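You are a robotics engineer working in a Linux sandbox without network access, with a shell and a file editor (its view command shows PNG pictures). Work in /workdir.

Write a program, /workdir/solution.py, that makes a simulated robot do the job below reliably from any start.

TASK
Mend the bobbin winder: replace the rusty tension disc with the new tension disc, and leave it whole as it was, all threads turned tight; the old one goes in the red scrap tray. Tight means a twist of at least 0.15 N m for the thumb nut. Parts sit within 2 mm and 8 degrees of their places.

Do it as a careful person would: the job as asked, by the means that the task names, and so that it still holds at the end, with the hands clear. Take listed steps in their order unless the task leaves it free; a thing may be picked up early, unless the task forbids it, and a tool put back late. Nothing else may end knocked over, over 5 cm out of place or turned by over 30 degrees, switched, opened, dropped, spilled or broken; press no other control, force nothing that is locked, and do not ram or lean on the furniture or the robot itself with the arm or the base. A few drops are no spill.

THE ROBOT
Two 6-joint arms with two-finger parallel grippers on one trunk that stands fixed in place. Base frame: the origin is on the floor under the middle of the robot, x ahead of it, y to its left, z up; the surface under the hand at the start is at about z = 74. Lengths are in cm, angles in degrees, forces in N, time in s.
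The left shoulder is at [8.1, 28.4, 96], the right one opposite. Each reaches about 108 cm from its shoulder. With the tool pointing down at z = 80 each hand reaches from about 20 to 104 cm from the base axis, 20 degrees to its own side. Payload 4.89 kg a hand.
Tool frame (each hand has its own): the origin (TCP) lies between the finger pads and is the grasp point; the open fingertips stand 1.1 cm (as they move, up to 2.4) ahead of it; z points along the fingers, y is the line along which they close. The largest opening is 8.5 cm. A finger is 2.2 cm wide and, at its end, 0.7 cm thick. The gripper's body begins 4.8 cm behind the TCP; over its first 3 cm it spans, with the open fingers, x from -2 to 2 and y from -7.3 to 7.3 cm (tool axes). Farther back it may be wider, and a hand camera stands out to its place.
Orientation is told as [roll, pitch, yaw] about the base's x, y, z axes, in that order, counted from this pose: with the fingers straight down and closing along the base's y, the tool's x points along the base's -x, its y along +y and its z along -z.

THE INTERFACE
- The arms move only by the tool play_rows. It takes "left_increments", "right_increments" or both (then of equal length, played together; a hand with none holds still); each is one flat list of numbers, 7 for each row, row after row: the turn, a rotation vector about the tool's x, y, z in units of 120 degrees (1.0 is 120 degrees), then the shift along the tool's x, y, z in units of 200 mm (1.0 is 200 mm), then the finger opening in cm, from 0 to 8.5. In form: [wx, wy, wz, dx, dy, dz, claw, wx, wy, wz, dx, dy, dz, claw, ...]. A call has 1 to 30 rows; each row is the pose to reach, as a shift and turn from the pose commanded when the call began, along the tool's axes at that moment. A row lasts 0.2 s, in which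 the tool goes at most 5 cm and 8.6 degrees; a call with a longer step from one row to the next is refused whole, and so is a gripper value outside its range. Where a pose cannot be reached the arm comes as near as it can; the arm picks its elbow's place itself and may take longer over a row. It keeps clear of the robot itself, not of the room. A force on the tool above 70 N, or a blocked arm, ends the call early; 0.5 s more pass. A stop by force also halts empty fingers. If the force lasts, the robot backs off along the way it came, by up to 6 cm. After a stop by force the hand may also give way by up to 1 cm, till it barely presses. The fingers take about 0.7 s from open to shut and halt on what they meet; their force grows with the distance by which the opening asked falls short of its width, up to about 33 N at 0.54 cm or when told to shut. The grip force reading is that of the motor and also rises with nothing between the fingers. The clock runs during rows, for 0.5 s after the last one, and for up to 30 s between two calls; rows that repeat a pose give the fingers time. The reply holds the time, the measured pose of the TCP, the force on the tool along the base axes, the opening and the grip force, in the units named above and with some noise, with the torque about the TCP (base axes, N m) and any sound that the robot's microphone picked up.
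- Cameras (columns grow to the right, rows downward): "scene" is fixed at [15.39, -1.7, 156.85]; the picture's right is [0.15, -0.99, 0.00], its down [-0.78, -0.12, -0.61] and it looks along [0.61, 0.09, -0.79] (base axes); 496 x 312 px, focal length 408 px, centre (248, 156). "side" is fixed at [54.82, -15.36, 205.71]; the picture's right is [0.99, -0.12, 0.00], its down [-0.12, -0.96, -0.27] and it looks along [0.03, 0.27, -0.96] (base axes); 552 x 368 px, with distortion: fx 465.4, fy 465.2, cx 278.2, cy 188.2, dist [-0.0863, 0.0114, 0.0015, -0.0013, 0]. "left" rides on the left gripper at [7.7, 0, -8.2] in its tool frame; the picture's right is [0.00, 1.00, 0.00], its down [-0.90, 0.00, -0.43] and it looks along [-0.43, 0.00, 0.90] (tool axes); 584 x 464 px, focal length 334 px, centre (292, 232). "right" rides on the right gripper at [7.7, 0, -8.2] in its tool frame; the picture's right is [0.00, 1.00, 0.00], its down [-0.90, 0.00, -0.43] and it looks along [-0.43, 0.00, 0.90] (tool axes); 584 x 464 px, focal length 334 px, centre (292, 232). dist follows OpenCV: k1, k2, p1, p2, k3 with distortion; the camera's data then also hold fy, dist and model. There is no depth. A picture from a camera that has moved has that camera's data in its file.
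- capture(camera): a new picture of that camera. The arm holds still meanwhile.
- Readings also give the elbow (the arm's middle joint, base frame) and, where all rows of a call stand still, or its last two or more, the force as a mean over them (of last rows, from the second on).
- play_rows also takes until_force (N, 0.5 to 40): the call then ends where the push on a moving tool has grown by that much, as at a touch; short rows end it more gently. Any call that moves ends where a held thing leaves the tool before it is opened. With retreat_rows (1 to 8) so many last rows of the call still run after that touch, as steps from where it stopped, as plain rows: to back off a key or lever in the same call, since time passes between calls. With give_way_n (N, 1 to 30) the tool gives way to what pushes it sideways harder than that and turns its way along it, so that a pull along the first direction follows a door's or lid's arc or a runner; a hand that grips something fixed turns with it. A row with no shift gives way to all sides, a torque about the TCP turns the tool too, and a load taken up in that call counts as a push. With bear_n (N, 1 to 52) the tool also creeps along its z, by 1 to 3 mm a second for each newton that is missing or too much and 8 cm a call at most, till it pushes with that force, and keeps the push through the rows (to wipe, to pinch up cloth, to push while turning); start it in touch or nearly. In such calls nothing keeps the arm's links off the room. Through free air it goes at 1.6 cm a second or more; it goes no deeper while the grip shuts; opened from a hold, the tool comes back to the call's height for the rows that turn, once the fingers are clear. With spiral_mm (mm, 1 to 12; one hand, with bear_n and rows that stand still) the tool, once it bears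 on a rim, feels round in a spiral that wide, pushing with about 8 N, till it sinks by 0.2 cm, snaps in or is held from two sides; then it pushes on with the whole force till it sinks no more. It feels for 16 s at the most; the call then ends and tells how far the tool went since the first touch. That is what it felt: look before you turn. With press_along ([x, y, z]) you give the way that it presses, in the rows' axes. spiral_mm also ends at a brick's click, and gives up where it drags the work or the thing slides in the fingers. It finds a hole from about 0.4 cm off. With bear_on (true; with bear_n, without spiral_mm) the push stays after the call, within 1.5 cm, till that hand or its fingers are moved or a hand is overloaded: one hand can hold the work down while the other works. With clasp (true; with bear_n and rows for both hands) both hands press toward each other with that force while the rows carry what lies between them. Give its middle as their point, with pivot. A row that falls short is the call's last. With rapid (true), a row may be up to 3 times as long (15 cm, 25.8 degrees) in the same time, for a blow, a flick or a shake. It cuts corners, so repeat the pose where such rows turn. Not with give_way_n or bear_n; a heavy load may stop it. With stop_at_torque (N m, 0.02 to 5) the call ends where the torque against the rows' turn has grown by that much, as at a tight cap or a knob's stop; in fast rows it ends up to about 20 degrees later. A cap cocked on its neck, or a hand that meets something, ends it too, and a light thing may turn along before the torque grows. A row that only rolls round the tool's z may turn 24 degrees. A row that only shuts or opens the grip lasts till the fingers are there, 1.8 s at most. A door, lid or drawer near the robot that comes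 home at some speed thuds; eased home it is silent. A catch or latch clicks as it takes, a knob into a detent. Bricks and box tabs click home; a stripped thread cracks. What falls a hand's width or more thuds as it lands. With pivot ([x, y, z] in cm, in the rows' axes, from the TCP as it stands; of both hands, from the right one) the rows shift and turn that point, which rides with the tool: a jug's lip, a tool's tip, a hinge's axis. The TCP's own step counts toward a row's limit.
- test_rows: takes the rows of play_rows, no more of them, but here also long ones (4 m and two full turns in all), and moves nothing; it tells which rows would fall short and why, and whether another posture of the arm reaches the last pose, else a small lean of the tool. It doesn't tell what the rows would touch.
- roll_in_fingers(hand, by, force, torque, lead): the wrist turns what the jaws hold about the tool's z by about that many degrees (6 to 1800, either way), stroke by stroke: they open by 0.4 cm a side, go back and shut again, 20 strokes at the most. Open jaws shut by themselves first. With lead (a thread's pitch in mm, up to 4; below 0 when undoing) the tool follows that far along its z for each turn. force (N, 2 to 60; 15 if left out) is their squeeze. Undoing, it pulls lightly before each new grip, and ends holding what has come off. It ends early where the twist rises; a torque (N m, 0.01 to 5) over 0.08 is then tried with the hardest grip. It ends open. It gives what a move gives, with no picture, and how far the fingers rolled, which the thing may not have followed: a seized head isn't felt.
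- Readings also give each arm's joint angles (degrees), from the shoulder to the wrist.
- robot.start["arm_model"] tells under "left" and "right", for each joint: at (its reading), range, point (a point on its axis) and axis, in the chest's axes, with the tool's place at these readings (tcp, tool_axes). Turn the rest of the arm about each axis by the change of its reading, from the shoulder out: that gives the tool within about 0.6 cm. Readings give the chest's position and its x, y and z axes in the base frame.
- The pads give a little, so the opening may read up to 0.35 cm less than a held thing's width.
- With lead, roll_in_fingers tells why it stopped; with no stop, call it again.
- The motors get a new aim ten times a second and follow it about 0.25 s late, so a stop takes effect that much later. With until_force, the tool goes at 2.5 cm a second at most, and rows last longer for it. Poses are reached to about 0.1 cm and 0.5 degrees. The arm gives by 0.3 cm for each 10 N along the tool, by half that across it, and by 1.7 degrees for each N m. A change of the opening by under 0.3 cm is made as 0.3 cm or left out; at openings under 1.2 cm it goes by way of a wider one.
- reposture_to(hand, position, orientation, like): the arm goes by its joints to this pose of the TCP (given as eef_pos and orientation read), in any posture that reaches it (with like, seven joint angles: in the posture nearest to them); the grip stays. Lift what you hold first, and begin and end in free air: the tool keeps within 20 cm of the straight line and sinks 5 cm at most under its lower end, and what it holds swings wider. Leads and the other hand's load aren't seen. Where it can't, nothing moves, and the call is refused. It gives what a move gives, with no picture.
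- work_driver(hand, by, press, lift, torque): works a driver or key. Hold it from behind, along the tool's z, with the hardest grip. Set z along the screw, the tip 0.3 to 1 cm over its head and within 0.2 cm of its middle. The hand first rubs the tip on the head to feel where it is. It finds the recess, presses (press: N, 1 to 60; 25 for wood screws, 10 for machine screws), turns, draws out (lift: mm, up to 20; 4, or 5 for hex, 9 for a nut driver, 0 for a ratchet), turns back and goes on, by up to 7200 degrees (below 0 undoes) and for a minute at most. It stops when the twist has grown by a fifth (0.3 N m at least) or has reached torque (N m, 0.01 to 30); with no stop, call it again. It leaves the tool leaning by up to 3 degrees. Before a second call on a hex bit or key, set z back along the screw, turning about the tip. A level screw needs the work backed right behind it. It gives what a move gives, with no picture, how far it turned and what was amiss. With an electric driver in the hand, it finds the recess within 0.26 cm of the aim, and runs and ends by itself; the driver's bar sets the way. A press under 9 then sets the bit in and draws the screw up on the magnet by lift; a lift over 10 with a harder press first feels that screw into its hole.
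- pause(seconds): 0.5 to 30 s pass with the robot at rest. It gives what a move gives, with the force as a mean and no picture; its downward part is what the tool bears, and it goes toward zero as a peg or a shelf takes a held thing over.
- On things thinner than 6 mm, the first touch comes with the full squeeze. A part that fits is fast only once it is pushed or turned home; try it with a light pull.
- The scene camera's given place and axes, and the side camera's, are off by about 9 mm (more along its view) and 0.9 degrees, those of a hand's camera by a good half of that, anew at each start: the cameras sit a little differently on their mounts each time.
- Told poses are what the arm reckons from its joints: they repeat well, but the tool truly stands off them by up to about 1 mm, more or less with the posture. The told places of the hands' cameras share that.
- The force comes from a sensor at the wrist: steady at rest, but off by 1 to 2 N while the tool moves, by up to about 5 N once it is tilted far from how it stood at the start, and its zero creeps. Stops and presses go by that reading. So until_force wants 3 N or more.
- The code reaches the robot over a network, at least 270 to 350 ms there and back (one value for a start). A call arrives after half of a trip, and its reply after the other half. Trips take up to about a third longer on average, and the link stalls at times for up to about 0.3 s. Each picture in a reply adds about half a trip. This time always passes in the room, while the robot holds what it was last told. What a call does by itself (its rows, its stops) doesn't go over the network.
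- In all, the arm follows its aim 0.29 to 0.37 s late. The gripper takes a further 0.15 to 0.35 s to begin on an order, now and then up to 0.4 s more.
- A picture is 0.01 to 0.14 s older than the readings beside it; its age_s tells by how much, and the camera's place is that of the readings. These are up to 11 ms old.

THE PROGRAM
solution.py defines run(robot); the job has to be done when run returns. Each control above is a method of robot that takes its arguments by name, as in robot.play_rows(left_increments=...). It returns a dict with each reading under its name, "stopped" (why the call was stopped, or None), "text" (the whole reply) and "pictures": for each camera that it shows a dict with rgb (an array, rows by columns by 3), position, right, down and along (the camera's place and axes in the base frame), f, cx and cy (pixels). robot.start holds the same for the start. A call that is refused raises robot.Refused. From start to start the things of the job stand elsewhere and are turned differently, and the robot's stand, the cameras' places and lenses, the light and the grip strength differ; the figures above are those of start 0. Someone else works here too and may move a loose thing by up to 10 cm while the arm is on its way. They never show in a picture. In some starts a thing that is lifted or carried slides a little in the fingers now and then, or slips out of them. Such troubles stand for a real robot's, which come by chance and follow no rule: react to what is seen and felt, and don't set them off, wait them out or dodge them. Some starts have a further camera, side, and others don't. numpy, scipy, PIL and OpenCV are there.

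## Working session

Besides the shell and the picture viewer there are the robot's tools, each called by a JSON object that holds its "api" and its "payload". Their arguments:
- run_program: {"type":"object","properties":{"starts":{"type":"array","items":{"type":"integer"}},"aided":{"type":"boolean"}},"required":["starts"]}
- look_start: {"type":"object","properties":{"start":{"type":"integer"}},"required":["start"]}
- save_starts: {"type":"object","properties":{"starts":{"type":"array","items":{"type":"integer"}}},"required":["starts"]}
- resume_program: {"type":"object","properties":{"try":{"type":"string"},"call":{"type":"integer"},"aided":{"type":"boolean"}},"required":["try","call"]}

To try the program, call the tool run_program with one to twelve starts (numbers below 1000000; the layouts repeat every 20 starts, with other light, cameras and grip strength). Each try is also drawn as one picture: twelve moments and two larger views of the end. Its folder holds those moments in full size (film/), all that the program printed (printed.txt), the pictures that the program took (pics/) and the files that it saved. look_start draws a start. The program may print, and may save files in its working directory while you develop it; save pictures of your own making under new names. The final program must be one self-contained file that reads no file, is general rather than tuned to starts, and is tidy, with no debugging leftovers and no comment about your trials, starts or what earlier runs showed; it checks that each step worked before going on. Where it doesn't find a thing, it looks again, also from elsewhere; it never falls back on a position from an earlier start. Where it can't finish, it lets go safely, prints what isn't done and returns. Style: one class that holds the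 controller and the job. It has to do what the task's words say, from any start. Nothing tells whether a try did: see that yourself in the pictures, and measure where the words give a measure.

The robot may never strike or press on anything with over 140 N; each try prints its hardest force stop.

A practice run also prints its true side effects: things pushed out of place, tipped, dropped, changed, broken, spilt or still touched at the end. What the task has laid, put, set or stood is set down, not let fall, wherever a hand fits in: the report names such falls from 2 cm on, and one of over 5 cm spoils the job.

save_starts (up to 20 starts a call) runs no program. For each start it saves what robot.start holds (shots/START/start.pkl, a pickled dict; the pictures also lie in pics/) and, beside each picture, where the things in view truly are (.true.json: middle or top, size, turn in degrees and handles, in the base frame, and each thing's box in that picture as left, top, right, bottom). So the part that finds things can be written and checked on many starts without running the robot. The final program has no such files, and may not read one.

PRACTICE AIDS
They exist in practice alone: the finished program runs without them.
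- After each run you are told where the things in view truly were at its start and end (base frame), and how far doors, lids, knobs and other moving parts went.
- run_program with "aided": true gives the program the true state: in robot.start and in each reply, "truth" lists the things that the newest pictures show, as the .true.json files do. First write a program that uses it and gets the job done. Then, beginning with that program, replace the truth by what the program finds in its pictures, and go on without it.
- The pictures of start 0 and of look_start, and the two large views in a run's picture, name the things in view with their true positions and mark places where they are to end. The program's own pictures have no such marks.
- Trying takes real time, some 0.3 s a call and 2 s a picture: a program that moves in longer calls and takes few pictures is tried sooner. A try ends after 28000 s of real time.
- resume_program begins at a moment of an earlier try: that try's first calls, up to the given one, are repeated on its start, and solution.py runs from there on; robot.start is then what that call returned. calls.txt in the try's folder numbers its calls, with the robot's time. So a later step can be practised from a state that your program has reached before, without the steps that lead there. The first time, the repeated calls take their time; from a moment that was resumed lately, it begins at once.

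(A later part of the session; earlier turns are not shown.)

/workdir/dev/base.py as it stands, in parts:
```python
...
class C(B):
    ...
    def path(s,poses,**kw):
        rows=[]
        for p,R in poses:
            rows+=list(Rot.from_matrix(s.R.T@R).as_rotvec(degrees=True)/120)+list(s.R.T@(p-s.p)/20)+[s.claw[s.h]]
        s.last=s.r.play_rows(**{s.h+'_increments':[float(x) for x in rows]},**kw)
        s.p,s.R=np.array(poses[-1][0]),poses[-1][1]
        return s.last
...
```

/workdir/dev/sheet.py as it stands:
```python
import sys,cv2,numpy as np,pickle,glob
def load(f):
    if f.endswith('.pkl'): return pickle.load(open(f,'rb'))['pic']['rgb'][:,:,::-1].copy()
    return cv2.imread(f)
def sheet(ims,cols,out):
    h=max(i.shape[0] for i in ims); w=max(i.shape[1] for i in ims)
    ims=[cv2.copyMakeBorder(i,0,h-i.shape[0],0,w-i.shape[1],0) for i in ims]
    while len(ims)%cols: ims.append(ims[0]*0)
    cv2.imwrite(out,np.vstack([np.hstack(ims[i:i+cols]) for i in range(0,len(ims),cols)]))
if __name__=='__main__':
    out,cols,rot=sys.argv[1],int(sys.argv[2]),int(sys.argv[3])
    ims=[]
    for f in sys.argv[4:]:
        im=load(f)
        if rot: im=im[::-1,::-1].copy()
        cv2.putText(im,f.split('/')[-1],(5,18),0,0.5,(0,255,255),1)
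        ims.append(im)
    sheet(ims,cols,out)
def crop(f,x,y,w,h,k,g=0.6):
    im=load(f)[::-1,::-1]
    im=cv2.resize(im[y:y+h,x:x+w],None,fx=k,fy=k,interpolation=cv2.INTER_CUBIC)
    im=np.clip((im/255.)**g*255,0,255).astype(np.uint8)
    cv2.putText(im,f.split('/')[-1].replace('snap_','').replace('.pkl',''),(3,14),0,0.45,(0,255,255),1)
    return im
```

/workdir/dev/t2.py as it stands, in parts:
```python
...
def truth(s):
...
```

```bash
mkdir -p /workdir/src; cd /workdir; cat > src/a_head.py <<'EOF'
"""Replace the rusty tension disc of a bobbin winder.

One hand unscrews the thumb nut, parks the parts of the tension stack on the
pegs of the wooden strip, lays the rusty disc in the scrap tray, builds the
stack up again on the new disc and tightens the nut.

Lengths are in cm, angles in degrees, forces in N, places in the base frame.
"""
from collections import namedtuple

import cv2
import numpy as np
from scipy.optimize import least_squares
from scipy.spatial.transform import Rotation

UP = np.array([0.0, 0.0, 1.0])
FINGERS_DOWN = np.diag([-1.0, 1.0, -1.0])
TIP = 2.4               # nearly shut fingertips, ahead of the TCP
OPEN = 8.5
TABLE = 74.0            # rough height, for the first search only

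# The peg strip: heights above the table, and a peg's (radius, height) rings
# counted from its shoulder.
STRIP_TOP, SHOULDER = 0.8, 1.7
PEG_COUNT, PEG_PITCH, PIN = 8, 4.8, 0.8
PEG_RINGS = ((0.6, -0.9), (0.6, 0.0), (0.23, 0.5), (0.1, PIN))

# The winder: height of the tight nut's top above the table.
NUT_TOP = 11.8
NUT_RINGS = ((1.22, -0.8), (1.22, -0.1), (1.12, 0.0))
EOF
cat > src/b_geo.py <<'EOF'


# ---------------------------------------------------------------- geometry

def unit(vector):
    return vector / np.linalg.norm(vector)


def at_height(point, z):
    return np.array([point[0], point[1], z])


def heading(yaw):
    return np.array([np.cos(np.radians(yaw)), np.sin(np.radians(yaw)), 0.0])


def tool_axes(yaw):
    """Axes of a tool that points down; its camera looks toward `yaw`."""
    return Rotation.from_euler("z", yaw, degrees=True).as_matrix() @ FINGERS_DOWN


def circle(radius, z=0.0, count=72):
    angle = np.linspace(0, 2 * np.pi, count, endpoint=False)
    return np.c_[radius * np.cos(angle), radius * np.sin(angle), np.full(count, z)]


def view_of(picture, mount=np.zeros(6)):
    """A picture with its camera's pose, corrected by the mount's shift and turn."""
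    axes = np.c_[picture["right"], picture["down"], picture["along"]]
    return dict(picture, origin=picture["position"] + axes @ mount[:3],
                axes=axes @ Rotation.from_rotvec(mount[3:]).as_matrix())


def project(view, points):
    """Pixels of points; those behind the camera land far outside the picture."""
    local = (points - view["origin"]) @ view["axes"]
    depth = np.maximum(local[..., 2], 1e-3)
    x, y = np.clip(local[..., 0] / depth, -2, 2), np.clip(local[..., 1] / depth, -2, 2)
    if view.get("dist") is not None:
        k1, k2, p1, p2, k3 = view["dist"]
        r = x * x + y * y
        gain = 1 + k1 * r + k2 * r ** 2 + k3 * r ** 3
        x, y = (x * gain + 2 * p1 * x * y + p2 * (r + 2 * x * x),
                y * gain + 2 * p2 * x * y + p1 * (r + 2 * y * y))
    return np.stack([x * view["f"] + view["cx"] - 0.5,
                     y * view.get("fy", view["f"]) + view["cy"] - 0.5], axis=-1)


def on_plane(view, pixel, z):
    """The point at height z that a hand camera shows at this pixel."""
    ray = view["axes"] @ [(pixel[0] + 0.5 - view["cx"]) / view["f"],
                          (pixel[1] + 0.5 - view["cy"]) / view["f"], 1.0]
    return view["origin"] + ray * (z - view["origin"][2]) / ray[2]


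def in_frame(view, pixels, margin=0):
    height, width = view["rgb"].shape[:2]
    return np.all((pixels >= margin) & (pixels <= [width - 1 - margin, height - 1 - margin]), axis=-1)


def sample(image, pixels):
    return cv2.remap(image, pixels.astype(np.float32), None, cv2.INTER_LINEAR)


def grid_about(centre, reach, cell):
    steps = np.arange(-reach, reach + cell / 2, cell)
    x, y = np.meshgrid(steps, steps)
    return centre + np.dstack([x, y, np.zeros_like(x)])


def top_view(view, grid):
    """The picture laid onto a level grid of points; black where it shows none."""
    return sample(view["rgb"].astype(np.float32), project(view, grid))
EOF
cat > src/c_vis.py <<'EOF'


# ------------------------------------------------------------------ vision

def colours(rgb):
    """Masks of the colours that tell the things of this job apart."""
    total = rgb.sum(axis=-1) + 6.0
    red, yellow = (rgb[..., 0] - rgb[..., 1]) / total, (rgb[..., 1] - rgb[..., 2]) / total
    lit = total > 60
    return {"wood": lit & (red > 0.045) & (red < 0.2) & (yellow > 0.06) & (yellow < 0.17),
            "red": lit & (red > 0.2) & (yellow < 0.07),
            "brass": lit & (red > 0.0) & (yellow > 0.17),
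            "green": (total > 180) & (red < 0.01) & (yellow - red > 0.015)}


def blobs(mask, grid, close):
    """Outlines of a mask's patches in grid coordinates, gaps up to `close` bridged."""
    size = int(close / (grid[0, 1, 0] - grid[0, 0, 0])) | 1
    mask = cv2.morphologyEx(mask.astype(np.uint8), cv2.MORPH_OPEN, np.ones((2, 2)), anchor=(0, 0))
    mask = cv2.morphologyEx(mask, cv2.MORPH_CLOSE, cv2.getStructuringElement(cv2.MORPH_ELLIPSE, (size, size)))
    contours = cv2.findContours(mask, cv2.RETR_EXTERNAL, cv2.CHAIN_APPROX_NONE)[0]
    return [grid[c[:, 0, 1], c[:, 0, 0], :2].astype(np.float32) for c in contours]


def find_strip(view, z, centre, reach, cell):
    """(length, middle, direction) of the longest wooden strip on the green table."""
    grid = grid_about(at_height(centre, z), reach, cell)
    best = None
    for outline in blobs(colours(top_view(view, grid))["wood"], grid, 2.5):
        middle, (length, width), angle = cv2.minAreaRect(outline)
        if length < width:
            length, width, angle = width, length, angle + 90
        if not (12 < length < 48 and 2.0 < width < 9):
            continue
        middle, along, across = at_height(middle, z), heading(angle), heading(angle + 90)
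        beside = np.array([[middle + along * length * s + across * side * (width / 2 + 1.5)
                            for s in np.linspace(-0.45, 0.45, 10)] for side in (-1, 1)])
        if colours(top_view(view, beside))["green"].mean() > 0.35 and (best is None or length > best[0]):
            best = length, middle, along
    return best


def find_tray(view, z, centre, reach):
    """(middle, yaw) of the red tray whose rim is at height z, if it shows whole."""
    grid = grid_about(at_height(centre, z), reach, 0.15)
    for outline in sorted(blobs(colours(top_view(view, grid))["red"], grid, 1.0), key=len, reverse=True):
        middle, sides, angle = cv2.minAreaRect(outline)
        whole = in_frame(view, project(view, np.c_[outline, np.full(len(outline), z)]), 4).all()
        if whole and 8.0 < min(sides) and max(sides) < 11.5:
            return at_height(middle, z), angle
    return None


def dark_spots(view, grid, radius):
    """How much darker than its surroundings a disc of this radius is, at each grid point."""
    cell = grid[0, 1, 0] - grid[0, 0, 0]
    shade = np.log(top_view(view, grid).mean(axis=2) + 12)
    steps = np.arange(-int(1.7 * radius / cell), int(1.7 * radius / cell) + 1) * cell
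    x, y = np.meshgrid(steps, steps)
    r, sector = np.hypot(x, y) / radius, (np.arctan2(y, x) + np.pi) // (np.pi / 4) % 8

    def mean_over(mask):
        return cv2.filter2D(shade, -1, (mask / mask.sum()).astype(np.float32))

    around = np.sort([mean_over((r > 1.15) & (r < 1.7) & (sector == k)) for k in range(8)], axis=0)
    inside = cv2.erode(in_frame(view, project(view, grid)).astype(np.uint8), np.ones(r.shape))
    return (around[1:5].mean(axis=0) - mean_over(r < 0.9)) * inside


def find_nut(views, z, centre, reach):
    """The top of the thumb nut: a dark disc at height z in two views, with brass beneath."""
    grid = grid_about(at_height(centre, z - 0.3), reach, 0.2)
    spots = np.sort([cv2.dilate(dark_spots(view, grid, 1.3), np.ones((7, 7))) for view in views], axis=0)
    score = cv2.GaussianBlur(spots[-2].astype(np.float32), (0, 0), 2)
    for _ in range(6):
        row, column = np.unravel_index(score.argmax(), score.shape)
        if score[row, column] < 0.3:
            break
        below = grid_about(grid[row, column] - 2.6 * UP, 2.0, 0.1)
        if max(colours(top_view(view, below))["brass"].sum() for view in views) > 10:
            return at_height(grid[row, column], z)
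        cv2.circle(score, (int(column), int(row)), 12, 0, -1)
    return None


def silhouette(view, centre, rings, count=48):
    """Points on the outline of a turned body, and their outward normals in the picture."""
    points = centre + np.vstack([circle(*ring) for ring in rings])
    normals = circle(1.0, count=count)[:, :2]
    outermost = (project(view, points) @ normals.T).argmax(axis=0)
    broad = np.array([radius for radius, _ in rings])[outermost // 72] > 0.3
    return points[outermost][broad], normals[broad]


def sight(view, centre, rings, reach):
    """The pixel of a dark turned body's centre, within `reach` pixels of where it is expected."""
    points, normals = silhouette(view, centre, rings)
    pixels = project(view, points)
    if not in_frame(view, pixels, 6).all():
        return None
    grey = view["rgb"].astype(np.float32).mean(axis=2)
    shade = cv2.GaussianBlur(np.log(grey + 12), (0, 0), 1.0)
    shifts = grid_about(np.zeros(3), reach, 1.0)[..., :2].reshape(-1, 1, 2)
    rise = sample(shade, pixels + shifts + 1.5 * normals) - sample(shade, pixels + shifts - 1.5 * normals)
    shift = shifts[np.clip(rise, -0.5, 0.5).mean(axis=1).argmax(), 0]
    steps = np.arange(-3.0, 3.01, 0.25)
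    for _ in range(3):
        profile = sample(grey, (pixels + shift)[:, None] + normals[:, None] * steps[:, None])
        slope = np.maximum(profile[:, 4:] - profile[:, :-4], 0)
        peak = slope.max(axis=1)
        weight = np.maximum(slope - 0.5 * peak[:, None], 0)
        offset = weight @ steps[2:-2] / (weight.sum(axis=1) + 1e-6)
        clear = peak > max(0.4 * np.percentile(peak, 75), 6)
        if clear.mean() < 0.6:
            return None
        design = np.c_[normals, np.ones(len(normals))][clear]
        fit = least_squares(lambda x: design @ x - offset[clear], np.zeros(3), loss="soft_l1", f_scale=0.3)
        shift = shift + fit.x[:2]
    if (np.abs(fit.fun) < 0.9).sum() < 0.6 * len(normals):
        return None
    return project(view, centre) + shift


def find_pegs(view, middle, along):
    """The row of pegs on a strip, starting with the one that the bright new disc hides."""
    shoulder = middle + (SHOULDER - STRIP_TOP) * UP
    grid = grid_about(shoulder - 0.4 * UP, 24, 0.1)
    spots = dark_spots(view, grid, 0.7).astype(np.float32)
    places = (np.arange(PEG_COUNT) - (PEG_COUNT - 1) / 2) * PEG_PITCH
    yaw = np.degrees(np.arctan2(along[1], along[0]))
    shifts = grid_about(np.zeros(3), 2.0, 0.1).reshape(-1, 1, 3)
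    best = 0.0, None, None
    for turn in np.arange(-3, 3.1, 0.5):
        rows = shoulder + shifts + places[:, None] * heading(yaw + turn)
        darkness = sample(spots, (rows[..., :2] - grid[0, 0, :2]) / 0.1)
        k = darkness.sum(axis=1).argmax()
        if darkness[k].sum() > best[0]:
            best = darkness[k].sum(), rows[k], darkness[k]
    _, pegs, darkness = best
    if pegs is None or np.sort(darkness)[1] < 0.3 or darkness.argmin() not in (0, PEG_COUNT - 1):
        return None
    return pegs if darkness.argmin() == 0 else pegs[::-1]


def calibrate(pictures, nut, pegs):
    """Fit the hand camera's mount, the nut and the row of pegs to pictures from several sides."""
    along = pegs[-1] - pegs[0]
    state = np.r_[np.zeros(6), nut, pegs[0], np.degrees(np.arctan2(along[1], along[0]))]

    def marks(x):
        return np.vstack([x[6:9], x[9:12] + np.arange(PEG_COUNT)[:, None] * PEG_PITCH * heading(x[12])])

    def misfit(x):
        pixels = [project(view_of(picture, x[:6]), marks(x)) for picture in pictures]
        return np.array([pixels[i][k] - pixel for i, k, pixel in seen])

    for reach in (30, 8, 3):
        seen = []
        for i, picture in enumerate(pictures):
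            view = view_of(picture, state[:6])
            for k, mark in enumerate(marks(state)):
                pixel = None if k == 1 else sight(view, mark, PEG_RINGS if k else NUT_RINGS, reach)
                if pixel is not None:
                    seen.append((i, k, pixel))
        if len(seen) < 15:
            return None
        for scale in (reach / 3, reach / 10):
            state = least_squares(lambda x: np.r_[misfit(x).ravel(), 0.1 * x[:3], 5 * x[3:6]], state,
                                  loss="cauchy", f_scale=scale, x_scale="jac").x
    good = np.linalg.norm(misfit(state), axis=1) < 1.0
    if good.sum() < 15 or sum(ok and k == 0 for ok, (_, k, _) in zip(good, seen)) < 3:
        return None
    return state[:6], marks(state)[0], marks(state)[1:]
EOF
cat > dev/t4.py <<'EOF'
import pickle,sys,time
sys.path.insert(0,'dev'); from t2 import truth
exec(''.join(open(f'src/{f}.py').read() for f in('a_head','b_geo','c_vis')))
for s in range(40):
    d=pickle.load(open(f'shots/{s}/start.pkl','rb')); t=truth(s)
    e=heading(t['yaw']+180); o=f'{s:2d} '
    for c,p in d['pictures'].items():
        r=find_strip(view_of(p),TABLE+STRIP_TOP,np.array([55,0,0.]),80,0.4)
        if r: 
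            dd=r[1]-(t['new']+16.8*e); o+=f"| {c[:3]} L{r[0]:.0f} a{dd@e:+5.1f} n{dd@np.cross(UP,e):+5.1f} {np.degrees(np.arcsin(np.cross(r[2],e)[2])):+3.0f} "
        else: o+=f'| {c[:3]} -'+' '*22*(c[0]=='s')
    print(o)
EOF
python3 dev/t4.py
```

```text
 0 | sce L34 a +0.2 n -0.5  +0 | rig -| lef L35 a -0.2 n +0.1  -0 | sid L33 a +0.8 n -1.2  +1 
 1 | sce L38 a -1.9 n -2.1  -1 | rig L38 a -0.6 n -0.1  +0 | lef L36 a +0.4 n +0.6  +0 | sid L32 a -4.4 n -0.4  +0 
 2 | sce L34 a -4.4 n +0.3  +0 | rig L32 a -3.4 n -0.9  +0 | lef L33 a +2.4 n +0.1  +0 | sid L26 a -5.8 n -1.1  +0 
 3 | sce L29 a -4.7 n -0.8  +0 | rig L18 a -9.9 n -0.5  +0 | lef L33 a +2.4 n -0.6  +1 | sid L37 a -2.4 n +0.1  +0 
 4 | sce L38 a -0.0 n -0.9  -1 | rig L31 a -3.4 n -0.6  +0 | lef L38 a -1.3 n +0.5  +0 | sid L26 a -5.4 n -1.5  +0 
 5 | sce L37 a +0.1 n +1.2  +0 | rig L37 a -1.9 n +0.2  -0 | lef L38 a -0.6 n -0.2  +0 | sid L37 a -1.9 n -0.2  +0 
 6 | sce L33 a -4.4 n +0.6  +0 | rig L38 a -0.1 n +0.3  +0 | lef L38 a -0.3 n -0.2  -1 | sid L38 a -1.0 n -0.8  +0 
 7 | sce L40 a -0.3 n -0.6  -0 | rig L39 a +0.7 n -0.4  -0 | lef L32 a +2.4 n -0.6  +0 | sid L34 a -1.7 n +1.5  +1 
 8 | sce L35 a +3.6 n -0.0  +1 | rig L26 a -3.8 n +0.4  -1 | lef L24 a +6.3 n -0.1  -1 | sid L37 a -1.2 n -0.8  -0 
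 9 | sce L33 a -3.5 n -2.0  -1 | rig L24 a -7.0 n -0.0  +0 | lef L37 a -0.8 n +0.3  +0 | sid L37 a +0.6 n +0.1  +1 
10 | sce L38 a -1.9 n +0.9  +0 | rig L38 a -0.3 n -0.8  +0 | lef L38 a -0.0 n -0.5  -0 | sid L38 a -1.0 n +0.1  +0 
11 | sce L36 a -3.3 n +0.9  +0 | rig L29 a -4.8 n -0.6  +0 | lef L38 a -0.9 n +0.1  -0 | sid L37 a -0.0 n -0.1  +1 
12 | sce L33 a +0.6 n -1.3  +0 | rig L29 a -4.8 n -1.1  +0 | lef L32 a -3.0 n +0.1  +0 | sid L37 a -2.2 n -0.5  +0 
13 | sce L38 a -1.0 n +2.0  -1 | rig L38 a -1.0 n +0.4  -1 | lef L38 a +0.0 n +0.4  +0 | sid L17 a +7.2 n +0.4  +0 
14 | sce L38 a -2.7 n +1.3  +2 | rig L31 a -4.0 n -0.1  -1 | lef L38 a +0.5 n -0.3  +0 | sid L36 a +0.0 n +0.4  +0 
15 | sce L32 a -0.5 n +0.8  +0 | rig L24 a -7.5 n +0.1  +1 | lef L36 a -0.3 n +0.2  +0 | sid L37 a +0.2 n +0.1  -1 
16 | sce L29 a -4.5 n -0.7  -0 | rig L20 a-10.2 n -0.3  +0 | lef L38 a -0.5 n -0.4  +0 | sid L38 a +0.6 n +0.7  -1 
17 | sce L36 a -3.0 n -1.7  -1 | rig L27 a -1.9 n -0.9  +0 | lef L38 a -1.3 n +0.4  +0 | sid L38 a -1.7 n +0.4  +0 
18 | sce L33 a -4.6 n -0.1  +0 | rig L38 a -1.0 n -0.4  +0 | lef L37 a -1.5 n +0.6  +0 | sid L37 a -1.6 n -0.2  +0 
19 | sce L32 a -1.4 n +0.7  +0 | rig L22 a -9.2 n -1.1  +0 | lef L38 a -0.4 n -1.1  -0 | sid L38 a +0.4 n -0.7  +0 
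20 | sce L39 a -0.3 n +0.4  +0 | rig L37 a -1.2 n -0.8  +0 | lef L27 a +4.7 n +1.3  +0 | sid L35 a -2.2 n -0.4  +0 
21 | sce L28 a -3.9 n +1.9  +1 | rig L36 a -1.1 n -0.4  -1 | lef L32 a +2.0 n -1.2  -1 | sid L38 a -1.0 n +1.5  +0 
22 | sce L32 a +0.2 n +0.9  -0 | rig L31 a -4.0 n -0.9  -0 | lef L38 a -1.2 n -0.5  +0 | sid L38 a -0.8 n -0.7  +0 
23 | sce L25 a -7.7 n +0.9  +0 | rig L37 a -0.9 n +0.1  +0 | lef L31 a +2.8 n -0.5  +0 | sid L38 a -0.7 n -1.0  +1 
24 | sce L33 a -2.3 n -0.6  -1 | rig L29 a -4.3 n +0.1  +0 | lef L37 a -0.6 n +0.2  +0 | sid L14 a-11.5 n -1.5  +0 
25 | sce L38 a -0.7 n -0.4  +0 | rig L38 a +0.1 n -0.5  -1 | lef L38 a -0.3 n -0.5  +0 | sid L38 a -1.1 n +0.1  -1 
26 | sce L38 a +0.0 n +1.7  +1 | rig L23 a -7.6 n +0.6  +0 | lef L29 a +3.7 n +0.3  +0 | sid L38 a -1.0 n -0.0  +0 
27 | sce L33 a -3.6 n +0.9  +0 | rig L31 a -4.8 n +0.2  +0 | lef L21 a +8.2 n -0.6  +0 | sid L38 a +0.4 n +0.5  +0 
28 | sce L33 a -2.2 n -2.0  -1 | rig L33 a -2.6 n -0.6  +1 | lef L37 a -0.3 n +0.1  -1 | sid L38 a -0.2 n -1.2  +0 
29 | sce L31 a -3.9 n -0.3  +0 | rig L33 a -2.9 n +0.1  +0 | lef L36 a +0.5 n -0.1  +0 | sid L30 a -4.1 n +1.4  +0 
30 | sce L38 a -0.9 n -0.4  +1 | rig L20 a -9.4 n -0.6  +0 | lef L37 a +0.2 n +0.6  +0 | sid L38 a -0.7 n -1.2  +0 
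31 | sce L34 a -0.6 n -0.1  +0 | rig L20 a -9.8 n -1.1  +1 | lef L37 a -0.6 n +0.2  -1 | sid L38 a -0.9 n -0.5  -0 
32 | sce L37 a -0.6 n -1.7  +0 | rig L13 a-13.4 n -0.7  +0 | lef L37 a -1.2 n +0.1  +0 | sid L38 a +0.4 n +0.6  -1 
33 | sce L38 a +0.6 n +2.3  +0 | rig L26 a -6.6 n +0.4  +0 | lef L39 a -0.1 n -0.1  +0 | sid L26 a -5.3 n +0.8  +0 
34 | sce L39 a -1.2 n +2.0  -0 | rig L37 a -1.4 n +0.0  -0 | lef L30 a +3.3 n +0.1  +0 | sid L37 a -1.8 n -0.8  +0 
35 | sce L38 a -0.0 n +0.2  +0 | rig L34 a -2.4 n -0.5  +0 | lef L38 a -0.5 n +0.8  +0 | sid L38 a -1.2 n +0.8  -0 
36 | sce L37 a +3.3 n -0.1  +0 | rig L27 a -5.8 n +1.3  +0 | lef L36 a +0.3 n +0.3  +0 | sid L37 a -0.8 n +0.4  +0 
37 | sce L29 a -3.4 n -0.1  +0 | rig L24 a -7.7 n -0.8  +0 | lef L38 a +0.1 n -0.6  +0 | sid -                      
38 | sce L39 a +2.7 n -1.3  +1 | rig L21 a -9.5 n -0.4  +1 | lef L38 a -0.9 n +0.4  +0 | sid L38 a -1.7 n -1.2  -0 
39 | sce L29 a -5.8 n +0.5  +0 | rig L19 a-10.2 n +0.1  +0 | lef L38 a -2.0 n +0.3  +0 | sid L37 a +0.4 n +0.7  +0 
```

```bash
cd /workdir; cat > src/d_ctl.py <<'EOF'


# ---------------------------------------------------------------- the robot

class WinderRepair:
    """The arm's controller and the job. Places of the hand are those of its fingertips."""

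    def __init__(self, robot):
        self.robot = robot
        self.reply = robot.start
        self.hand = "left"
        self.opening = OPEN
        self.yaw = 0.0
        self.mount = np.zeros(6)
        self.table = TABLE
        self.nut_top = None
        self.pegs = None

    # ---- readings

    def reading(self, name):
        return np.array(self.reply[f"{self.hand}_{name}"], dtype=float)

    def axes(self):
        return Rotation.from_euler("xyz", self.reading("orientation"), degrees=True).as_matrix() @ FINGERS_DOWN

    def tip(self):
        return self.reading("eef_pos") + TIP * self.axes()[:, 2]

    def gap(self):
        return float(self.reading("finger_gap"))

    def picture(self, camera=None):
        camera = camera or self.hand
        return self.robot.capture(camera=camera)["pictures"][camera]

    def look(self):
        return view_of(self.picture(), self.mount)

    # ---- motion

    def play(self, steps, **options):
        """Play (turn, shift) steps, given in the tool's axes; tell whether all of them ran."""
        rows = [[*(turn / 120), *(shift / 20), self.opening] for turn, shift in steps]
        self.reply = self.robot.play_rows(**{f"{self.hand}_increments": np.ravel(rows).tolist()}, **options)
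        return not self.reply["stopped"]

    def move(self, tip, yaw=None, step=3.0, **options):
        """Go in a straight line to `tip`, pointing down; tell whether nothing stopped the hand."""
        goal = tool_axes(self.yaw if yaw is None else yaw)
        while True:
            axes = self.axes()
            turn = Rotation.from_matrix(axes.T @ goal).as_rotvec(degrees=True)
            shift = axes.T @ (tip + TIP * UP - self.reading("eef_pos"))
            count = int(np.ceil(max(np.linalg.norm(shift) / step, np.linalg.norm(turn) / 8, 1)))
            shares = np.minimum(np.arange(1, min(count + 1, 30) + 1) / count, 1)
            if not self.play([(turn * share, shift * share) for share in shares], **options):
                return False
            if count <= 30:
                return True

    def go(self, tip, yaw=None, step=3.0):
        """A move through free air, which has to arrive."""
        if not self.move(tip, yaw, step) or np.linalg.norm(self.tip() - tip) > 1.0:
            raise RuntimeError(f"the hand did not get to {np.round(tip, 1)}: {self.reply['stopped']}")

    def settle(self, tip, across=0.04, height=0.06, tries=6):
        """Repeat a small move until the readings say that the fingertips are there."""
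        for _ in range(tries):
            error = self.tip() - tip
            lean = np.degrees(np.linalg.norm(self.axes()[:2, 2]))
            if np.linalg.norm(error[:2]) <= across and abs(error[2]) <= height and lean < 0.6:
                return
            self.move(tip)

    def fingers(self, opening):
        self.opening = opening
        self.play([(np.zeros(3), np.zeros(3))] * 2)

    def feel_height(self, above, depth):
        """The height at which the fingertips bear on what lies below `above`."""
        self.go(above)
        self.settle(above)
        free = self.reading("wrist_force")[2]
        if self.move(above - depth * UP, step=0.1, until_force=3):
            raise RuntimeError("there was nothing to touch")
        for _ in range(5):
            if self.reading("wrist_force")[2] - free > 1.5:
                break
            self.play([(np.zeros(3), np.array([0, 0, 0.05]))] * 3)
        height = self.tip()[2]
        self.go(above)
        return height

    # ---- finding things

    def rough_strip(self):
        """The peg strip, from the first pictures or else from a search with the hands' cameras."""
        def longest(pictures):
            found = [find_strip(view_of(picture), TABLE + STRIP_TOP, (55, 0), 80, 0.4) for picture in pictures]
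            return max(filter(None, found), key=lambda strip: strip[0], default=None)

        strip = longest(self.robot.start["pictures"].values())
        for hand, x, y in (("left", 40, 45), ("right", 40, -45), ("left", 70, 35), ("right", 70, -35),
                           ("left", 50, 5), ("right", 50, -25)):
            if strip is not None:
                break
            self.hand = hand
            self.move(np.array([x, y, TABLE + 38]))
            strip = longest([self.picture(), self.picture("scene")])
        if strip is None:
            raise RuntimeError("the peg strip was not found")
        return strip[1:]

    def choose_hand(self, place):
        """Draw the farther hand back to its shoulder and work with the nearer one."""
        side = 1 if place[1] > 0 else -1
        self.hand = "right" if side > 0 else "left"
        self.go(np.array([42, -side * 40, TABLE + 36]))
        self.hand = "left" if side > 0 else "right"
        self.go(at_height(self.tip(), max(self.tip()[2], TABLE + 32)))

    def overview(self, middle, along):
        """Find the row of pegs and the nut from high above; face the winder across the strip."""
        across = np.cross(UP, along) * np.sign(np.cross(UP, along) @ middle)
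        for toward, height in ((across, 32), (-across, 32), (across, 38), (-across, 38)):
            self.yaw = np.clip(np.degrees(np.arctan2(toward[1], toward[0])), -110, 110)
            views, pegs = [], None
            for shift in (0, -9, 9):
                self.go(at_height(middle + 6 * toward + shift * along, TABLE + height))
                views.append(self.look())
                strip = find_strip(views[-1], TABLE + STRIP_TOP, middle, 40, 0.2)
                if strip is not None and strip[0] > 35:
                    middle = strip[1]
                    pegs = find_pegs(views[-1], *strip[1:]) if pegs is None else pegs
            nut = find_nut(views, TABLE + NUT_TOP, middle, 30)
            if pegs is not None and nut is not None:
                return nut, pegs
        raise RuntimeError("the thumb nut or the new disc was not found")

    def survey(self, nut, pegs):
        """Measure the nut, the pegs and the camera's own mount from near by, then feel the height."""
        beside = pegs[np.argmin(np.linalg.norm(pegs - nut, axis=1))]
        stands = [(at_height((nut + beside) / 2, nut[2] + 12), 0), (nut + 5 * UP, -60), (nut + 5 * UP, 60),
                  (nut + 3 * UP, 0), (at_height(beside, nut[2] + 5), 45), (pegs[5] + 6 * UP, 0),
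                  (pegs[3] + 8 * UP, -45), (pegs[2] + 6 * UP, 0)]
        pictures, found = [], None
        for lift in (0, 3):
            for tip, turn in stands:
                self.go(tip + lift * UP, self.yaw + turn)
                pictures.append(self.picture())
            self.go(at_height(self.tip(), nut[2] + 6))
            found = calibrate(pictures, nut, pegs)
            if found is not None:
                break
        else:
            raise RuntimeError("the nut and the pegs could not be measured")
        self.mount, self.nut_top, self.pegs = found
        self.go(self.nut_top + 5 * UP)
        self.fingers(0)
        error = self.feel_height(self.nut_top + 1.5 * UP, 2.8) - self.nut_top[2]
        self.nut_top[2] += error
        self.pegs[:, 2] += error
        self.mount[:3] += view_of(pictures[0])["axes"].T @ (error * UP)
        self.table = self.nut_top[2] - NUT_TOP
EOF
cat > dev/tail_survey.py <<'EOF'


def run(robot):
    job = WinderRepair(robot)
    middle, along = job.rough_strip()
    job.choose_hand(middle)
    nut, pegs = job.overview(middle, along)
    print('rough', job.hand, job.yaw, nut.round(2), pegs[0].round(2), pegs[-1].round(2))
    job.survey(nut, pegs)
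    print('fine', job.mount[:3].round(3), np.degrees(job.mount[3:]).round(2), job.nut_top.round(3), job.pegs[0].round(3), job.pegs[-1].round(3))
    job.fingers(3.4)
    for turn in (0, 90):
        p = job.nut_top - 1.0 * UP
        job.go(p + 0.6 * UP, job.yaw + turn); job.move(p, job.yaw + turn); job.move(p, job.yaw + turn)
        a, f = job.tip(), job.reading('wrist_force'); job.fingers(0)
        print('grip', turn, 'at', (job.axes().T @ (a - p)).round(2), 'held', (job.axes().T @ (job.tip() - p)).round(2), (job.axes().T @ (job.reading('wrist_force') - f)).round(1))
        job.picture()
        job.fingers(3.4)
    job.go(job.nut_top + 5 * UP)
EOF
cat > dev/build.sh <<'EOF'
cd /workdir; cat src/*.py $1 > solution.py; python3 -m py_compile solution.py
EOF
sh dev/build.sh dev/tail_survey.py
```

```text
(no output)
```

{"api": "run_program", "payload": {"starts": [0,2,3,10,12,9], "aided": true}}

```text
start 0: the program ran to its end; ended at 83 s after 46 calls; force stops 0; side effects: none; picture: runs/010_start0/film.png
truly, at the start (base frame, cm): tension disc middle [48.6, 5.5, 75.9], turned -135.0 degrees; tension disc middle [73.4, 11.2, 82.0], turned -135.0 degrees; brass washer middle [73.4, 11.2, 82.8], turned -135.0 degrees; tension spring middle [73.4, 11.2, 83.7], turned -135.0 degrees; thumb nut middle [73.4, 11.2, 85.1], turned -135.0 degrees; rusty tension disc middle [73.4, 11.2, 81.7], turned -135.0 degrees; red scrap tray top [54.0, -3.3, 74.4], turned -29.0 degrees; winder leaflet middle [78.3, -7.7, 87.3], turned -134.0 degrees; scrap tray middle [54.0, -3.3, 75.2], turned -119.0 degrees
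truly, at the end (base frame, cm): tension disc middle [48.6, 5.5, 75.9], turned -135.0 degrees; tension disc middle [73.4, 11.2, 82.0], turned -135.0 degrees; brass washer middle [73.4, 11.2, 82.8], turned -135.0 degrees; tension spring middle [73.4, 11.2, 83.7], turned -135.0 degrees; thumb nut middle [73.4, 11.2, 85.1], turned -135.0 degrees; rusty tension disc middle [73.4, 11.2, 81.7], turned -135.0 degrees; red scrap tray top [54.0, -3.3, 74.4], turned -29.0 degrees; winder leaflet middle [78.3, -7.7, 87.3], turned -134.0 degrees; scrap tray middle [54.0, -3.3, 75.2], turned -119.0 degrees
rough left -44.99996566772461 [72.55 11.45 85.8 ] [47.87  5.57 75.7 ] [71.63 29.33 75.7 ]
fine [0.478 0.24  0.23 ] [-0.43  0.12  0.02] [73.53 11.3  85.81] [48.716  5.546 75.877] [72.448 29.331 75.877]
grip 0 at [-0.04  0.   -0.01] held [-0.04 -0.08 -0.02] [ 0.6 -4.  -1.6]
grip 90 at [0.06 0.04 0.06] held [-0.01  0.05  0.06] [-1.9  1.2  0.2]

start 2: the program ran to its end; ended at 84 s after 46 calls; force stops 0; side effects: none; picture: runs/010_start2/film.png
truly, at the start (base frame, cm): tension disc middle [38.2, -20.5, 75.9], turned 180.0 degrees; tension disc middle [59.8, -34.0, 82.0], turned 180.0 degrees; brass washer middle [59.8, -34.0, 82.8], turned 180.0 degrees; tension spring middle [59.8, -34.0, 83.7], turned 180.0 degrees; thumb nut middle [59.8, -34.0, 85.1], turned 180.0 degrees; rusty tension disc middle [59.8, -34.0, 81.7], turned 180.0 degrees; red scrap tray top [33.3, -37.9, 74.4], turned -79.0 degrees; winder leaflet middle [58.5, -60.7, 87.3], turned 176.0 degrees; scrap tray middle [33.3, -37.9, 75.2], turned -169.0 degrees
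truly, at the end (base frame, cm): tension disc middle [38.2, -20.5, 75.9], turned 180.0 degrees; tension disc middle [59.8, -34.0, 82.0], turned -180.0 degrees; brass washer middle [59.8, -34.0, 82.8], turned -180.0 degrees; tension spring middle [59.8, -34.0, 83.7], turned -180.0 degrees; thumb nut middle [59.8, -34.0, 85.1], turned -180.0 degrees; rusty tension disc middle [59.8, -34.0, 81.7], turned 180.0 degrees; red scrap tray top [33.3, -37.9, 74.4], turned -79.0 degrees; winder leaflet middle [58.5, -60.7, 87.3], turned 176.0 degrees; scrap tray middle [33.3, -37.9, 75.2], turned -169.0 degrees
rough right -90.00000000000001 [ 59.2 -33.5  85.8] [ 37.6 -20.   75.7] [ 71.2 -20.   75.7]
fine [0.048 0.176 0.243] [-0.22  0.43  0.21] [ 59.665 -33.986  85.8  ] [ 38.068 -20.479  75.863] [ 71.668 -20.462  75.863]
grip 0 at [-0.02 -0.03  0.05] held [0.01 0.09 0.03] [0.9 4.9 0.1]
grip 90 at [-0.11 -0.03  0.  ] held [-0.11 -0.01  0.  ] [-0.   0.8 -0.3]

start 3: the program ran to its end; ended at 90 s after 52 calls; force stops 0; side effects: none; picture: runs/010_start3/film.png
truly, at the start (base frame, cm): tension disc middle [41.5, 5.4, 75.9], turned -135.0 degrees; tension disc middle [66.3, 11.2, 82.0], turned -135.0 degrees; felt washer middle [66.3, 11.2, 82.4], turned -135.0 degrees; brass washer middle [66.3, 11.2, 82.8], turned -135.0 degrees; tension spring middle [66.3, 11.2, 83.7], turned -135.0 degrees; thumb nut middle [66.3, 11.2, 85.1], turned -135.0 degrees; rusty tension disc middle [66.3, 11.2, 81.7], turned -135.0 degrees; red scrap tray top [52.4, -7.4, 74.4], turned -56.0 degrees; scrap tray middle [52.4, -7.4, 75.2], turned -146.0 degrees; winder leaflet middle [78.7, -9.4, 87.3], turned -142.0 degrees
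truly, at the end (base frame, cm): tension disc middle [41.5, 5.4, 75.9], turned -135.0 degrees; tension disc middle [66.3, 11.2, 82.0], turned -135.0 degrees; felt washer middle [66.3, 11.2, 82.4], turned -135.0 degrees; brass washer middle [66.3, 11.2, 82.8], turned -135.0 degrees; tension spring middle [66.3, 11.2, 83.7], turned -135.0 degrees; thumb nut middle [66.3, 11.2, 85.1], turned -135.0 degrees; rusty tension disc middle [66.3, 11.2, 81.7], turned -135.0 degrees; red scrap tray top [52.4, -7.4, 74.4], turned -56.0 degrees; winder leaflet middle [78.7, -9.4, 87.3], turned -142.0 degrees; scrap tray middle [52.4, -7.4, 75.2], turned -146.0 degrees
rough left -45.00000381469726 [66.84 10.49 85.8 ] [42.02  4.94 75.7 ] [65.97 28.5  75.7 ]
fine [ 0.056 -0.523  0.228] [ 0.52  0.17 -0.5 ] [66.383 11.18  85.76 ] [41.583  5.403 75.756] [65.321 29.182 75.756]
grip 0 at [-0.   -0.02  0.01] held [ 0.   -0.01  0.  ] [-0.3  2.  -0. ]
grip 90 at [ 0.08 -0.04  0.05] held [0.06 0.07 0.04] [ 0.4  2.2 -0.6]

start 10: the program ran to its end; ended at 81 s after 46 calls; force stops 0; side effects: none; picture: runs/010_start10/film.png
truly, at the start (base frame, cm): tension disc middle [55.6, 12.5, 75.9], turned -135.0 degrees; tension disc middle [80.5, 18.2, 82.0], turned -135.0 degrees; brass washer middle [80.5, 18.2, 82.8], turned -135.0 degrees; tension spring middle [80.5, 18.2, 83.7], turned -135.0 degrees; thumb nut middle [80.5, 18.2, 85.1], turned -135.0 degrees; rusty tension disc middle [80.5, 18.2, 81.7], turned -135.0 degrees; red scrap tray top [64.6, -0.3, 74.4], turned -33.0 degrees; scrap tray middle [64.6, -0.3, 75.2], turned -123.0 degrees
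truly, at the end (base frame, cm): tension disc middle [55.6, 12.5, 75.9], turned -135.0 degrees; tension disc middle [80.5, 18.2, 82.0], turned -135.0 degrees; felt washer middle [80.5, 18.2, 82.4], turned -135.0 degrees; brass washer middle [80.5, 18.2, 82.8], turned -135.0 degrees; tension spring middle [80.5, 18.2, 83.7], turned -135.0 degrees; thumb nut middle [80.5, 18.2, 85.1], turned -135.0 degrees; rusty tension disc middle [80.5, 18.2, 81.7], turned -135.0 degrees; red scrap tray top [64.6, -0.3, 74.4], turned -33.0 degrees; winder leaflet middle [91.9, -7.7, 87.3], turned -129.0 degrees; scrap tray middle [64.6, -0.3, 75.2], turned -123.0 degrees
rough left -45.00000000000001 [80.55 17.84 85.8 ] [55.98 11.66 75.7 ] [79.61 35.55 75.7 ]
fine [ 0.085 -0.211 -0.428] [0.65 0.06 0.34] [80.348 18.238 85.74 ] [55.523 12.508 75.829] [79.27  36.279 75.829]
grip 0 at [-0.01  0.09 -0.05] held [-0.01  0.07 -0.05] [ 0.8 -1.6 -1.1]
grip 90 at [0.05 0.01 0.03] held [ 0.05 -0.07  0.02] [ 0.2 -3.  -0.6]

start 12: the program ran to its end; ended at 86 s after 46 calls; force stops 0; side effects: none; picture: runs/010_start12/film.png
truly, at the start (base frame, cm): tension disc middle [48.2, -25.5, 75.9], turned 180.0 degrees; tension disc middle [69.8, -39.0, 82.0], turned 180.0 degrees; brass washer middle [69.8, -39.0, 82.8], turned 180.0 degrees; tension spring middle [69.8, -39.0, 83.7], turned 180.0 degrees; thumb nut middle [69.8, -39.0, 85.1], turned 180.0 degrees; rusty tension disc middle [69.8, -39.0, 81.7], turned 180.0 degrees; red scrap tray top [46.6, -36.8, 74.4], turned -106.0 degrees; winder leaflet middle [62.8, -64.5, 87.3], turned 161.0 degrees; scrap tray middle [46.6, -36.8, 75.2], turned 164.0 degrees
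truly, at the end (base frame, cm): tension disc middle [48.2, -25.5, 75.9], turned 180.0 degrees; tension disc middle [69.8, -39.0, 82.0], turned 180.0 degrees; brass washer middle [69.8, -39.0, 82.8], turned 180.0 degrees; tension spring middle [69.8, -39.0, 83.7], turned 180.0 degrees; thumb nut middle [69.8, -39.0, 85.1], turned -180.0 degrees; rusty tension disc middle [69.8, -39.0, 81.7], turned 180.0 degrees; red scrap tray top [46.6, -36.8, 74.4], turned -106.0 degrees; winder leaflet middle [62.8, -64.5, 87.3], turned 161.0 degrees; scrap tray middle [46.6, -36.8, 75.2], turned 164.0 degrees
rough right -90.00000000000001 [ 69.3  -38.58  85.8 ] [ 48.1  -24.85  75.7 ] [ 81.7  -25.15  75.7 ]
fine [ 0.489  0.09  -0.072] [-0.39 -0.04 -0.5 ] [ 69.969 -38.933  85.78 ] [ 48.364 -25.451  75.81 ] [ 81.964 -25.437  75.81 ]
grip 0 at [-0.01  0.01 -0.02] held [-0.02 -0.12  0.01] [ 0.  -3.4  0. ]
grip 90 at [ 0.02 -0.02 -0.01] held [ 0.03 -0.03 -0.02] [-0.5 -2.5 -0. ]

start 9: the program crashed; ended at 55 s after 29 calls; force stops 0; side effects: none; picture: runs/010_start9/film.png
truly, at the start (base frame, cm): tension disc middle [45.0, 9.0, 75.9], turned -135.0 degrees; tension disc middle [69.9, 14.7, 82.0], turned -135.0 degrees; brass washer middle [69.9, 14.7, 82.8], turned -135.0 degrees; tension spring middle [69.9, 14.7, 83.7], turned -135.0 degrees; thumb nut middle [69.9, 14.7, 85.1], turned -135.0 degrees; rusty tension disc middle [69.9, 14.7, 81.7], turned -135.0 degrees; red scrap tray top [52.2, -4.4, 74.4], turned -65.0 degrees; scrap tray middle [52.2, -4.4, 75.2], turned -155.0 degrees
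truly, at the end (base frame, cm): tension disc middle [45.0, 9.0, 75.9], turned -135.0 degrees; tension disc middle [69.9, 14.7, 82.0], turned -135.0 degrees; brass washer middle [69.9, 14.7, 82.8], turned -135.0 degrees; tension spring middle [69.9, 14.7, 83.7], turned -135.0 degrees; thumb nut middle [69.9, 14.7, 85.1], turned -135.0 degrees; red scrap tray top [52.2, -4.4, 74.4], turned -65.0 degrees; winder leaflet middle [88.7, -0.9, 87.3], turned -119.0 degrees; scrap tray middle [52.2, -4.4, 75.2], turned -155.0 degrees
rough left -45.78481674194336 [69.48 15.02 85.8 ] [44.9   9.14 75.7 ] [68.66 32.9  75.7 ]
Traceback (most recent call last):
  File "solution.py", line 450, in run
    job.survey(nut, pegs)
    ~~~~~~~~~~^^^^^^^^^^^
  File "solution.py", line 437, in survey
    error = self.feel_height(self.nut_top + 1.5 * UP, 2.8) - self.nut_top[2]
            ~~~~~~~~~~~~~~~~^^^^^^^^^^^^^^^^^^^^^^^^^^^^^^
  File "solution.py", line 362, in feel_height
    raise RuntimeError("there was nothing to touch")
RuntimeError: there was nothing to touch
```

```bash
cd /workdir; cat > dev/lib.py <<'EOF'
import glob,json,sys,pickle,time,os
sys.path.insert(0,'/workdir/dev')
from sheet import sheet
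exec(''.join(open(f).read() for f in sorted(glob.glob('/workdir/src/*.py'))))
np.set_printoptions(suppress=True,linewidth=200)
def loadpic(f):
    p={k:(np.array(v) if isinstance(v,list) else v) for k,v in json.load(open(f[:-4]+'.json')).items()}
    p['rgb']=cv2.imread(f)[:,:,::-1].copy(); p['file']=f; return p
def handpics(run):
    return [loadpic(f) for f in sorted(glob.glob(f'/workdir/runs/{run}/pics/*.png')) if not os.path.basename(f).startswith('000') and ('left' in f or 'right' in f)]
def zoom(view,centre,half=40,k=4,marks=(),label='',gamma=.6):
    c=np.round(project(view,centre)).astype(int)
    im=cv2.getRectSubPix(np.ascontiguousarray(view['rgb']),(2*half+1,2*half+1),(float(c[0]),float(c[1])))
    im=cv2.resize(im,None,fx=k,fy=k,interpolation=cv2.INTER_CUBIC); im=np.ascontiguousarray((255*(im/255.)**gamma).astype('u1')[:,:,::-1])
    for m,col in marks:
        for q in (np.reshape(m,(-1,2))-c+half+.5)*k-.5: cv2.circle(im,(int(round(q[0])),int(round(q[1]))),1,col,-1)
    im=np.ascontiguousarray(im[::-1,::-1]); cv2.putText(im,label,(3,14),0,.45,(0,255,255),1); return im
EOF
cat > dev/t5.py <<'EOF'
from lib import *
import lib,inspect
src=open('/workdir/src/c_vis.py').read(); src=src[src.index('def calibrate'):].replace("    good = ","    globals().update(SEEN=seen,RES=misfit(state),STATE=state)\n    good = ")
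exec(src)
for run in sys.argv[1:]:
    L=open(f'/workdir/runs/{run}/printed.txt').readline(); v=np.array(L[L.index('['):].replace('[',' ').replace(']',' ').split(),float).reshape(3,3)
    pics=handpics(run)[3:11]
    r=calibrate(pics,v[0],np.linspace(v[1],v[2],8))
    print(run,STATE.round(3))
    for i in range(8): print('  ',i,' '.join(f"{k}:({e[0]:+.1f},{e[1]:+.1f})" for (j,k,_),e in zip(SEEN,RES) if j==i))
EOF
python3 dev/t5.py 010_start0 010_start12 010_start9
```

```text
010_start0 [ 0.475  0.056  0.611 -0.008  0.002  0.    73.52  11.294 85.359 48.715  5.546 75.454 45.065]
   0 0:(+0.0,+0.1) 2:(+0.3,-0.0) 3:(+0.3,+0.1) 4:(+0.2,+0.0) 5:(+0.2,+0.1) 6:(+0.1,+0.0) 7:(+0.2,+0.0) 8:(+0.1,-0.0)
   1 0:(-0.3,-0.1) 2:(-0.2,-0.1) 3:(-0.1,-0.1) 4:(-0.1,-0.1) 5:(-0.1,-0.1) 6:(-0.1,-0.1)
   2 0:(-0.1,-0.6) 5:(-0.1,+0.1) 6:(-0.2,-0.1) 7:(-0.3,-0.1) 8:(-0.3,-0.2)
   3 0:(+0.2,+0.2)
   4 3:(+0.1,+0.0) 4:(+0.2,+0.0) 5:(+0.1,-0.1) 6:(+0.1,-0.1) 7:(+0.2,-0.1) 8:(+0.1,-0.1)
   5 3:(-0.2,+0.3) 4:(-0.1,+0.1) 5:(-0.1,+0.1) 6:(+0.0,+0.1) 7:(-0.0,+0.1) 8:(+0.1,+0.0)
   6 2:(+0.1,+0.3) 3:(+0.1,+0.3) 4:(+0.1,+0.3) 5:(-0.0,+0.4) 6:(-0.0,+0.4)
   7 2:(-0.1,-0.1) 3:(-0.1,-0.2) 4:(-0.1,-0.2) 5:(-0.0,-0.2) 6:(+0.0,-0.2)
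010_start12 [  0.487  -0.211   0.553  -0.007  -0.001  -0.009  69.969 -38.932  85.085  48.364 -25.451  75.115   0.024]
   0 0:(-0.1,-0.2) 2:(-0.0,-0.0) 3:(-0.0,+0.0) 4:(-0.0,+0.0) 5:(-0.0,-0.1) 6:(-0.0,+0.1) 7:(-0.1,+0.0) 8:(-0.1,+0.1)
   1 0:(-0.1,+0.2) 2:(-0.1,+0.2) 3:(+0.0,+0.0) 4:(+0.0,-0.1) 5:(+0.1,-0.1) 6:(+0.1,-0.1)
   2 0:(+0.0,+0.1) 5:(+0.3,-0.1) 6:(+0.3,-0.0) 7:(+0.3,-0.1) 8:(+0.2,-0.0)
   3 0:(+0.1,+0.5)
   4 0:(+0.1,-0.5) 2:(-0.1,+0.2) 3:(-0.1,+0.3) 4:(-0.1,+0.2) 5:(-0.0,+0.2) 6:(-0.1,+0.1) 7:(-0.1,+0.1) 8:(-0.1,+0.1)
   5 3:(+0.1,-0.1) 4:(+0.0,-0.0) 5:(-0.1,-0.1) 6:(-0.1,-0.0) 7:(+0.0,+0.0) 8:(-0.0,+0.0)
   6 2:(+0.0,-0.0) 3:(-0.0,+0.0) 4:(+0.1,+0.0) 5:(+0.1,-0.0) 6:(+0.1,-0.1)
   7 2:(+0.1,-0.1) 3:(-0.0,-0.1) 4:(-0.1,-0.1) 5:(-0.1,-0.0) 6:(-0.2,-0.0)
010_start9 [-0.224  0.713 -1.355 -0.004  0.005 -0.    69.899 14.675 87.125 45.11   8.933 77.164 45.073]
   0 0:(-0.1,-0.0) 2:(-0.0,+0.1) 3:(+0.0,-0.0) 4:(-0.0,+0.1) 5:(+0.0,-0.0) 6:(+0.1,+0.0) 7:(+0.1,+0.0) 8:(+0.0,-0.0)
   1 0:(-0.0,+0.6) 2:(+0.1,+0.1) 3:(+0.0,+0.1) 4:(+0.1,+0.0) 5:(+0.2,-0.1) 6:(+0.2,-0.1)
   2 0:(+0.1,-0.0) 5:(-0.1,+0.4) 6:(-0.1,+0.2) 7:(-0.1,+0.2) 8:(-0.2,+0.2)
   3 0:(+0.1,+0.3)
   4 0:(+0.2,-0.5) 2:(-0.0,-0.2) 3:(-0.0,-0.1) 4:(+0.1,-0.1) 5:(+0.1,-0.1) 6:(+0.1,-0.2) 7:(+0.1,-0.0) 8:(+0.1,-0.1)
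   5 3:(-0.4,+0.1) 4:(-0.3,+0.1) 5:(-0.2,+0.0) 6:(-0.1,+0.0) 7:(-0.2,-0.0) 8:(-0.2,-0.1)
   6 2:(-0.0,-0.0) 3:(-0.0,-0.0) 4:(-0.0,-0.1) 5:(+0.0,-0.1) 6:(-0.1,-0.0)
   7 2:(-0.0,+0.0) 3:(+0.1,-0.0) 4:(+0.2,-0.0) 5:(+0.2,-0.1) 6:(+0.3,-0.1)
```

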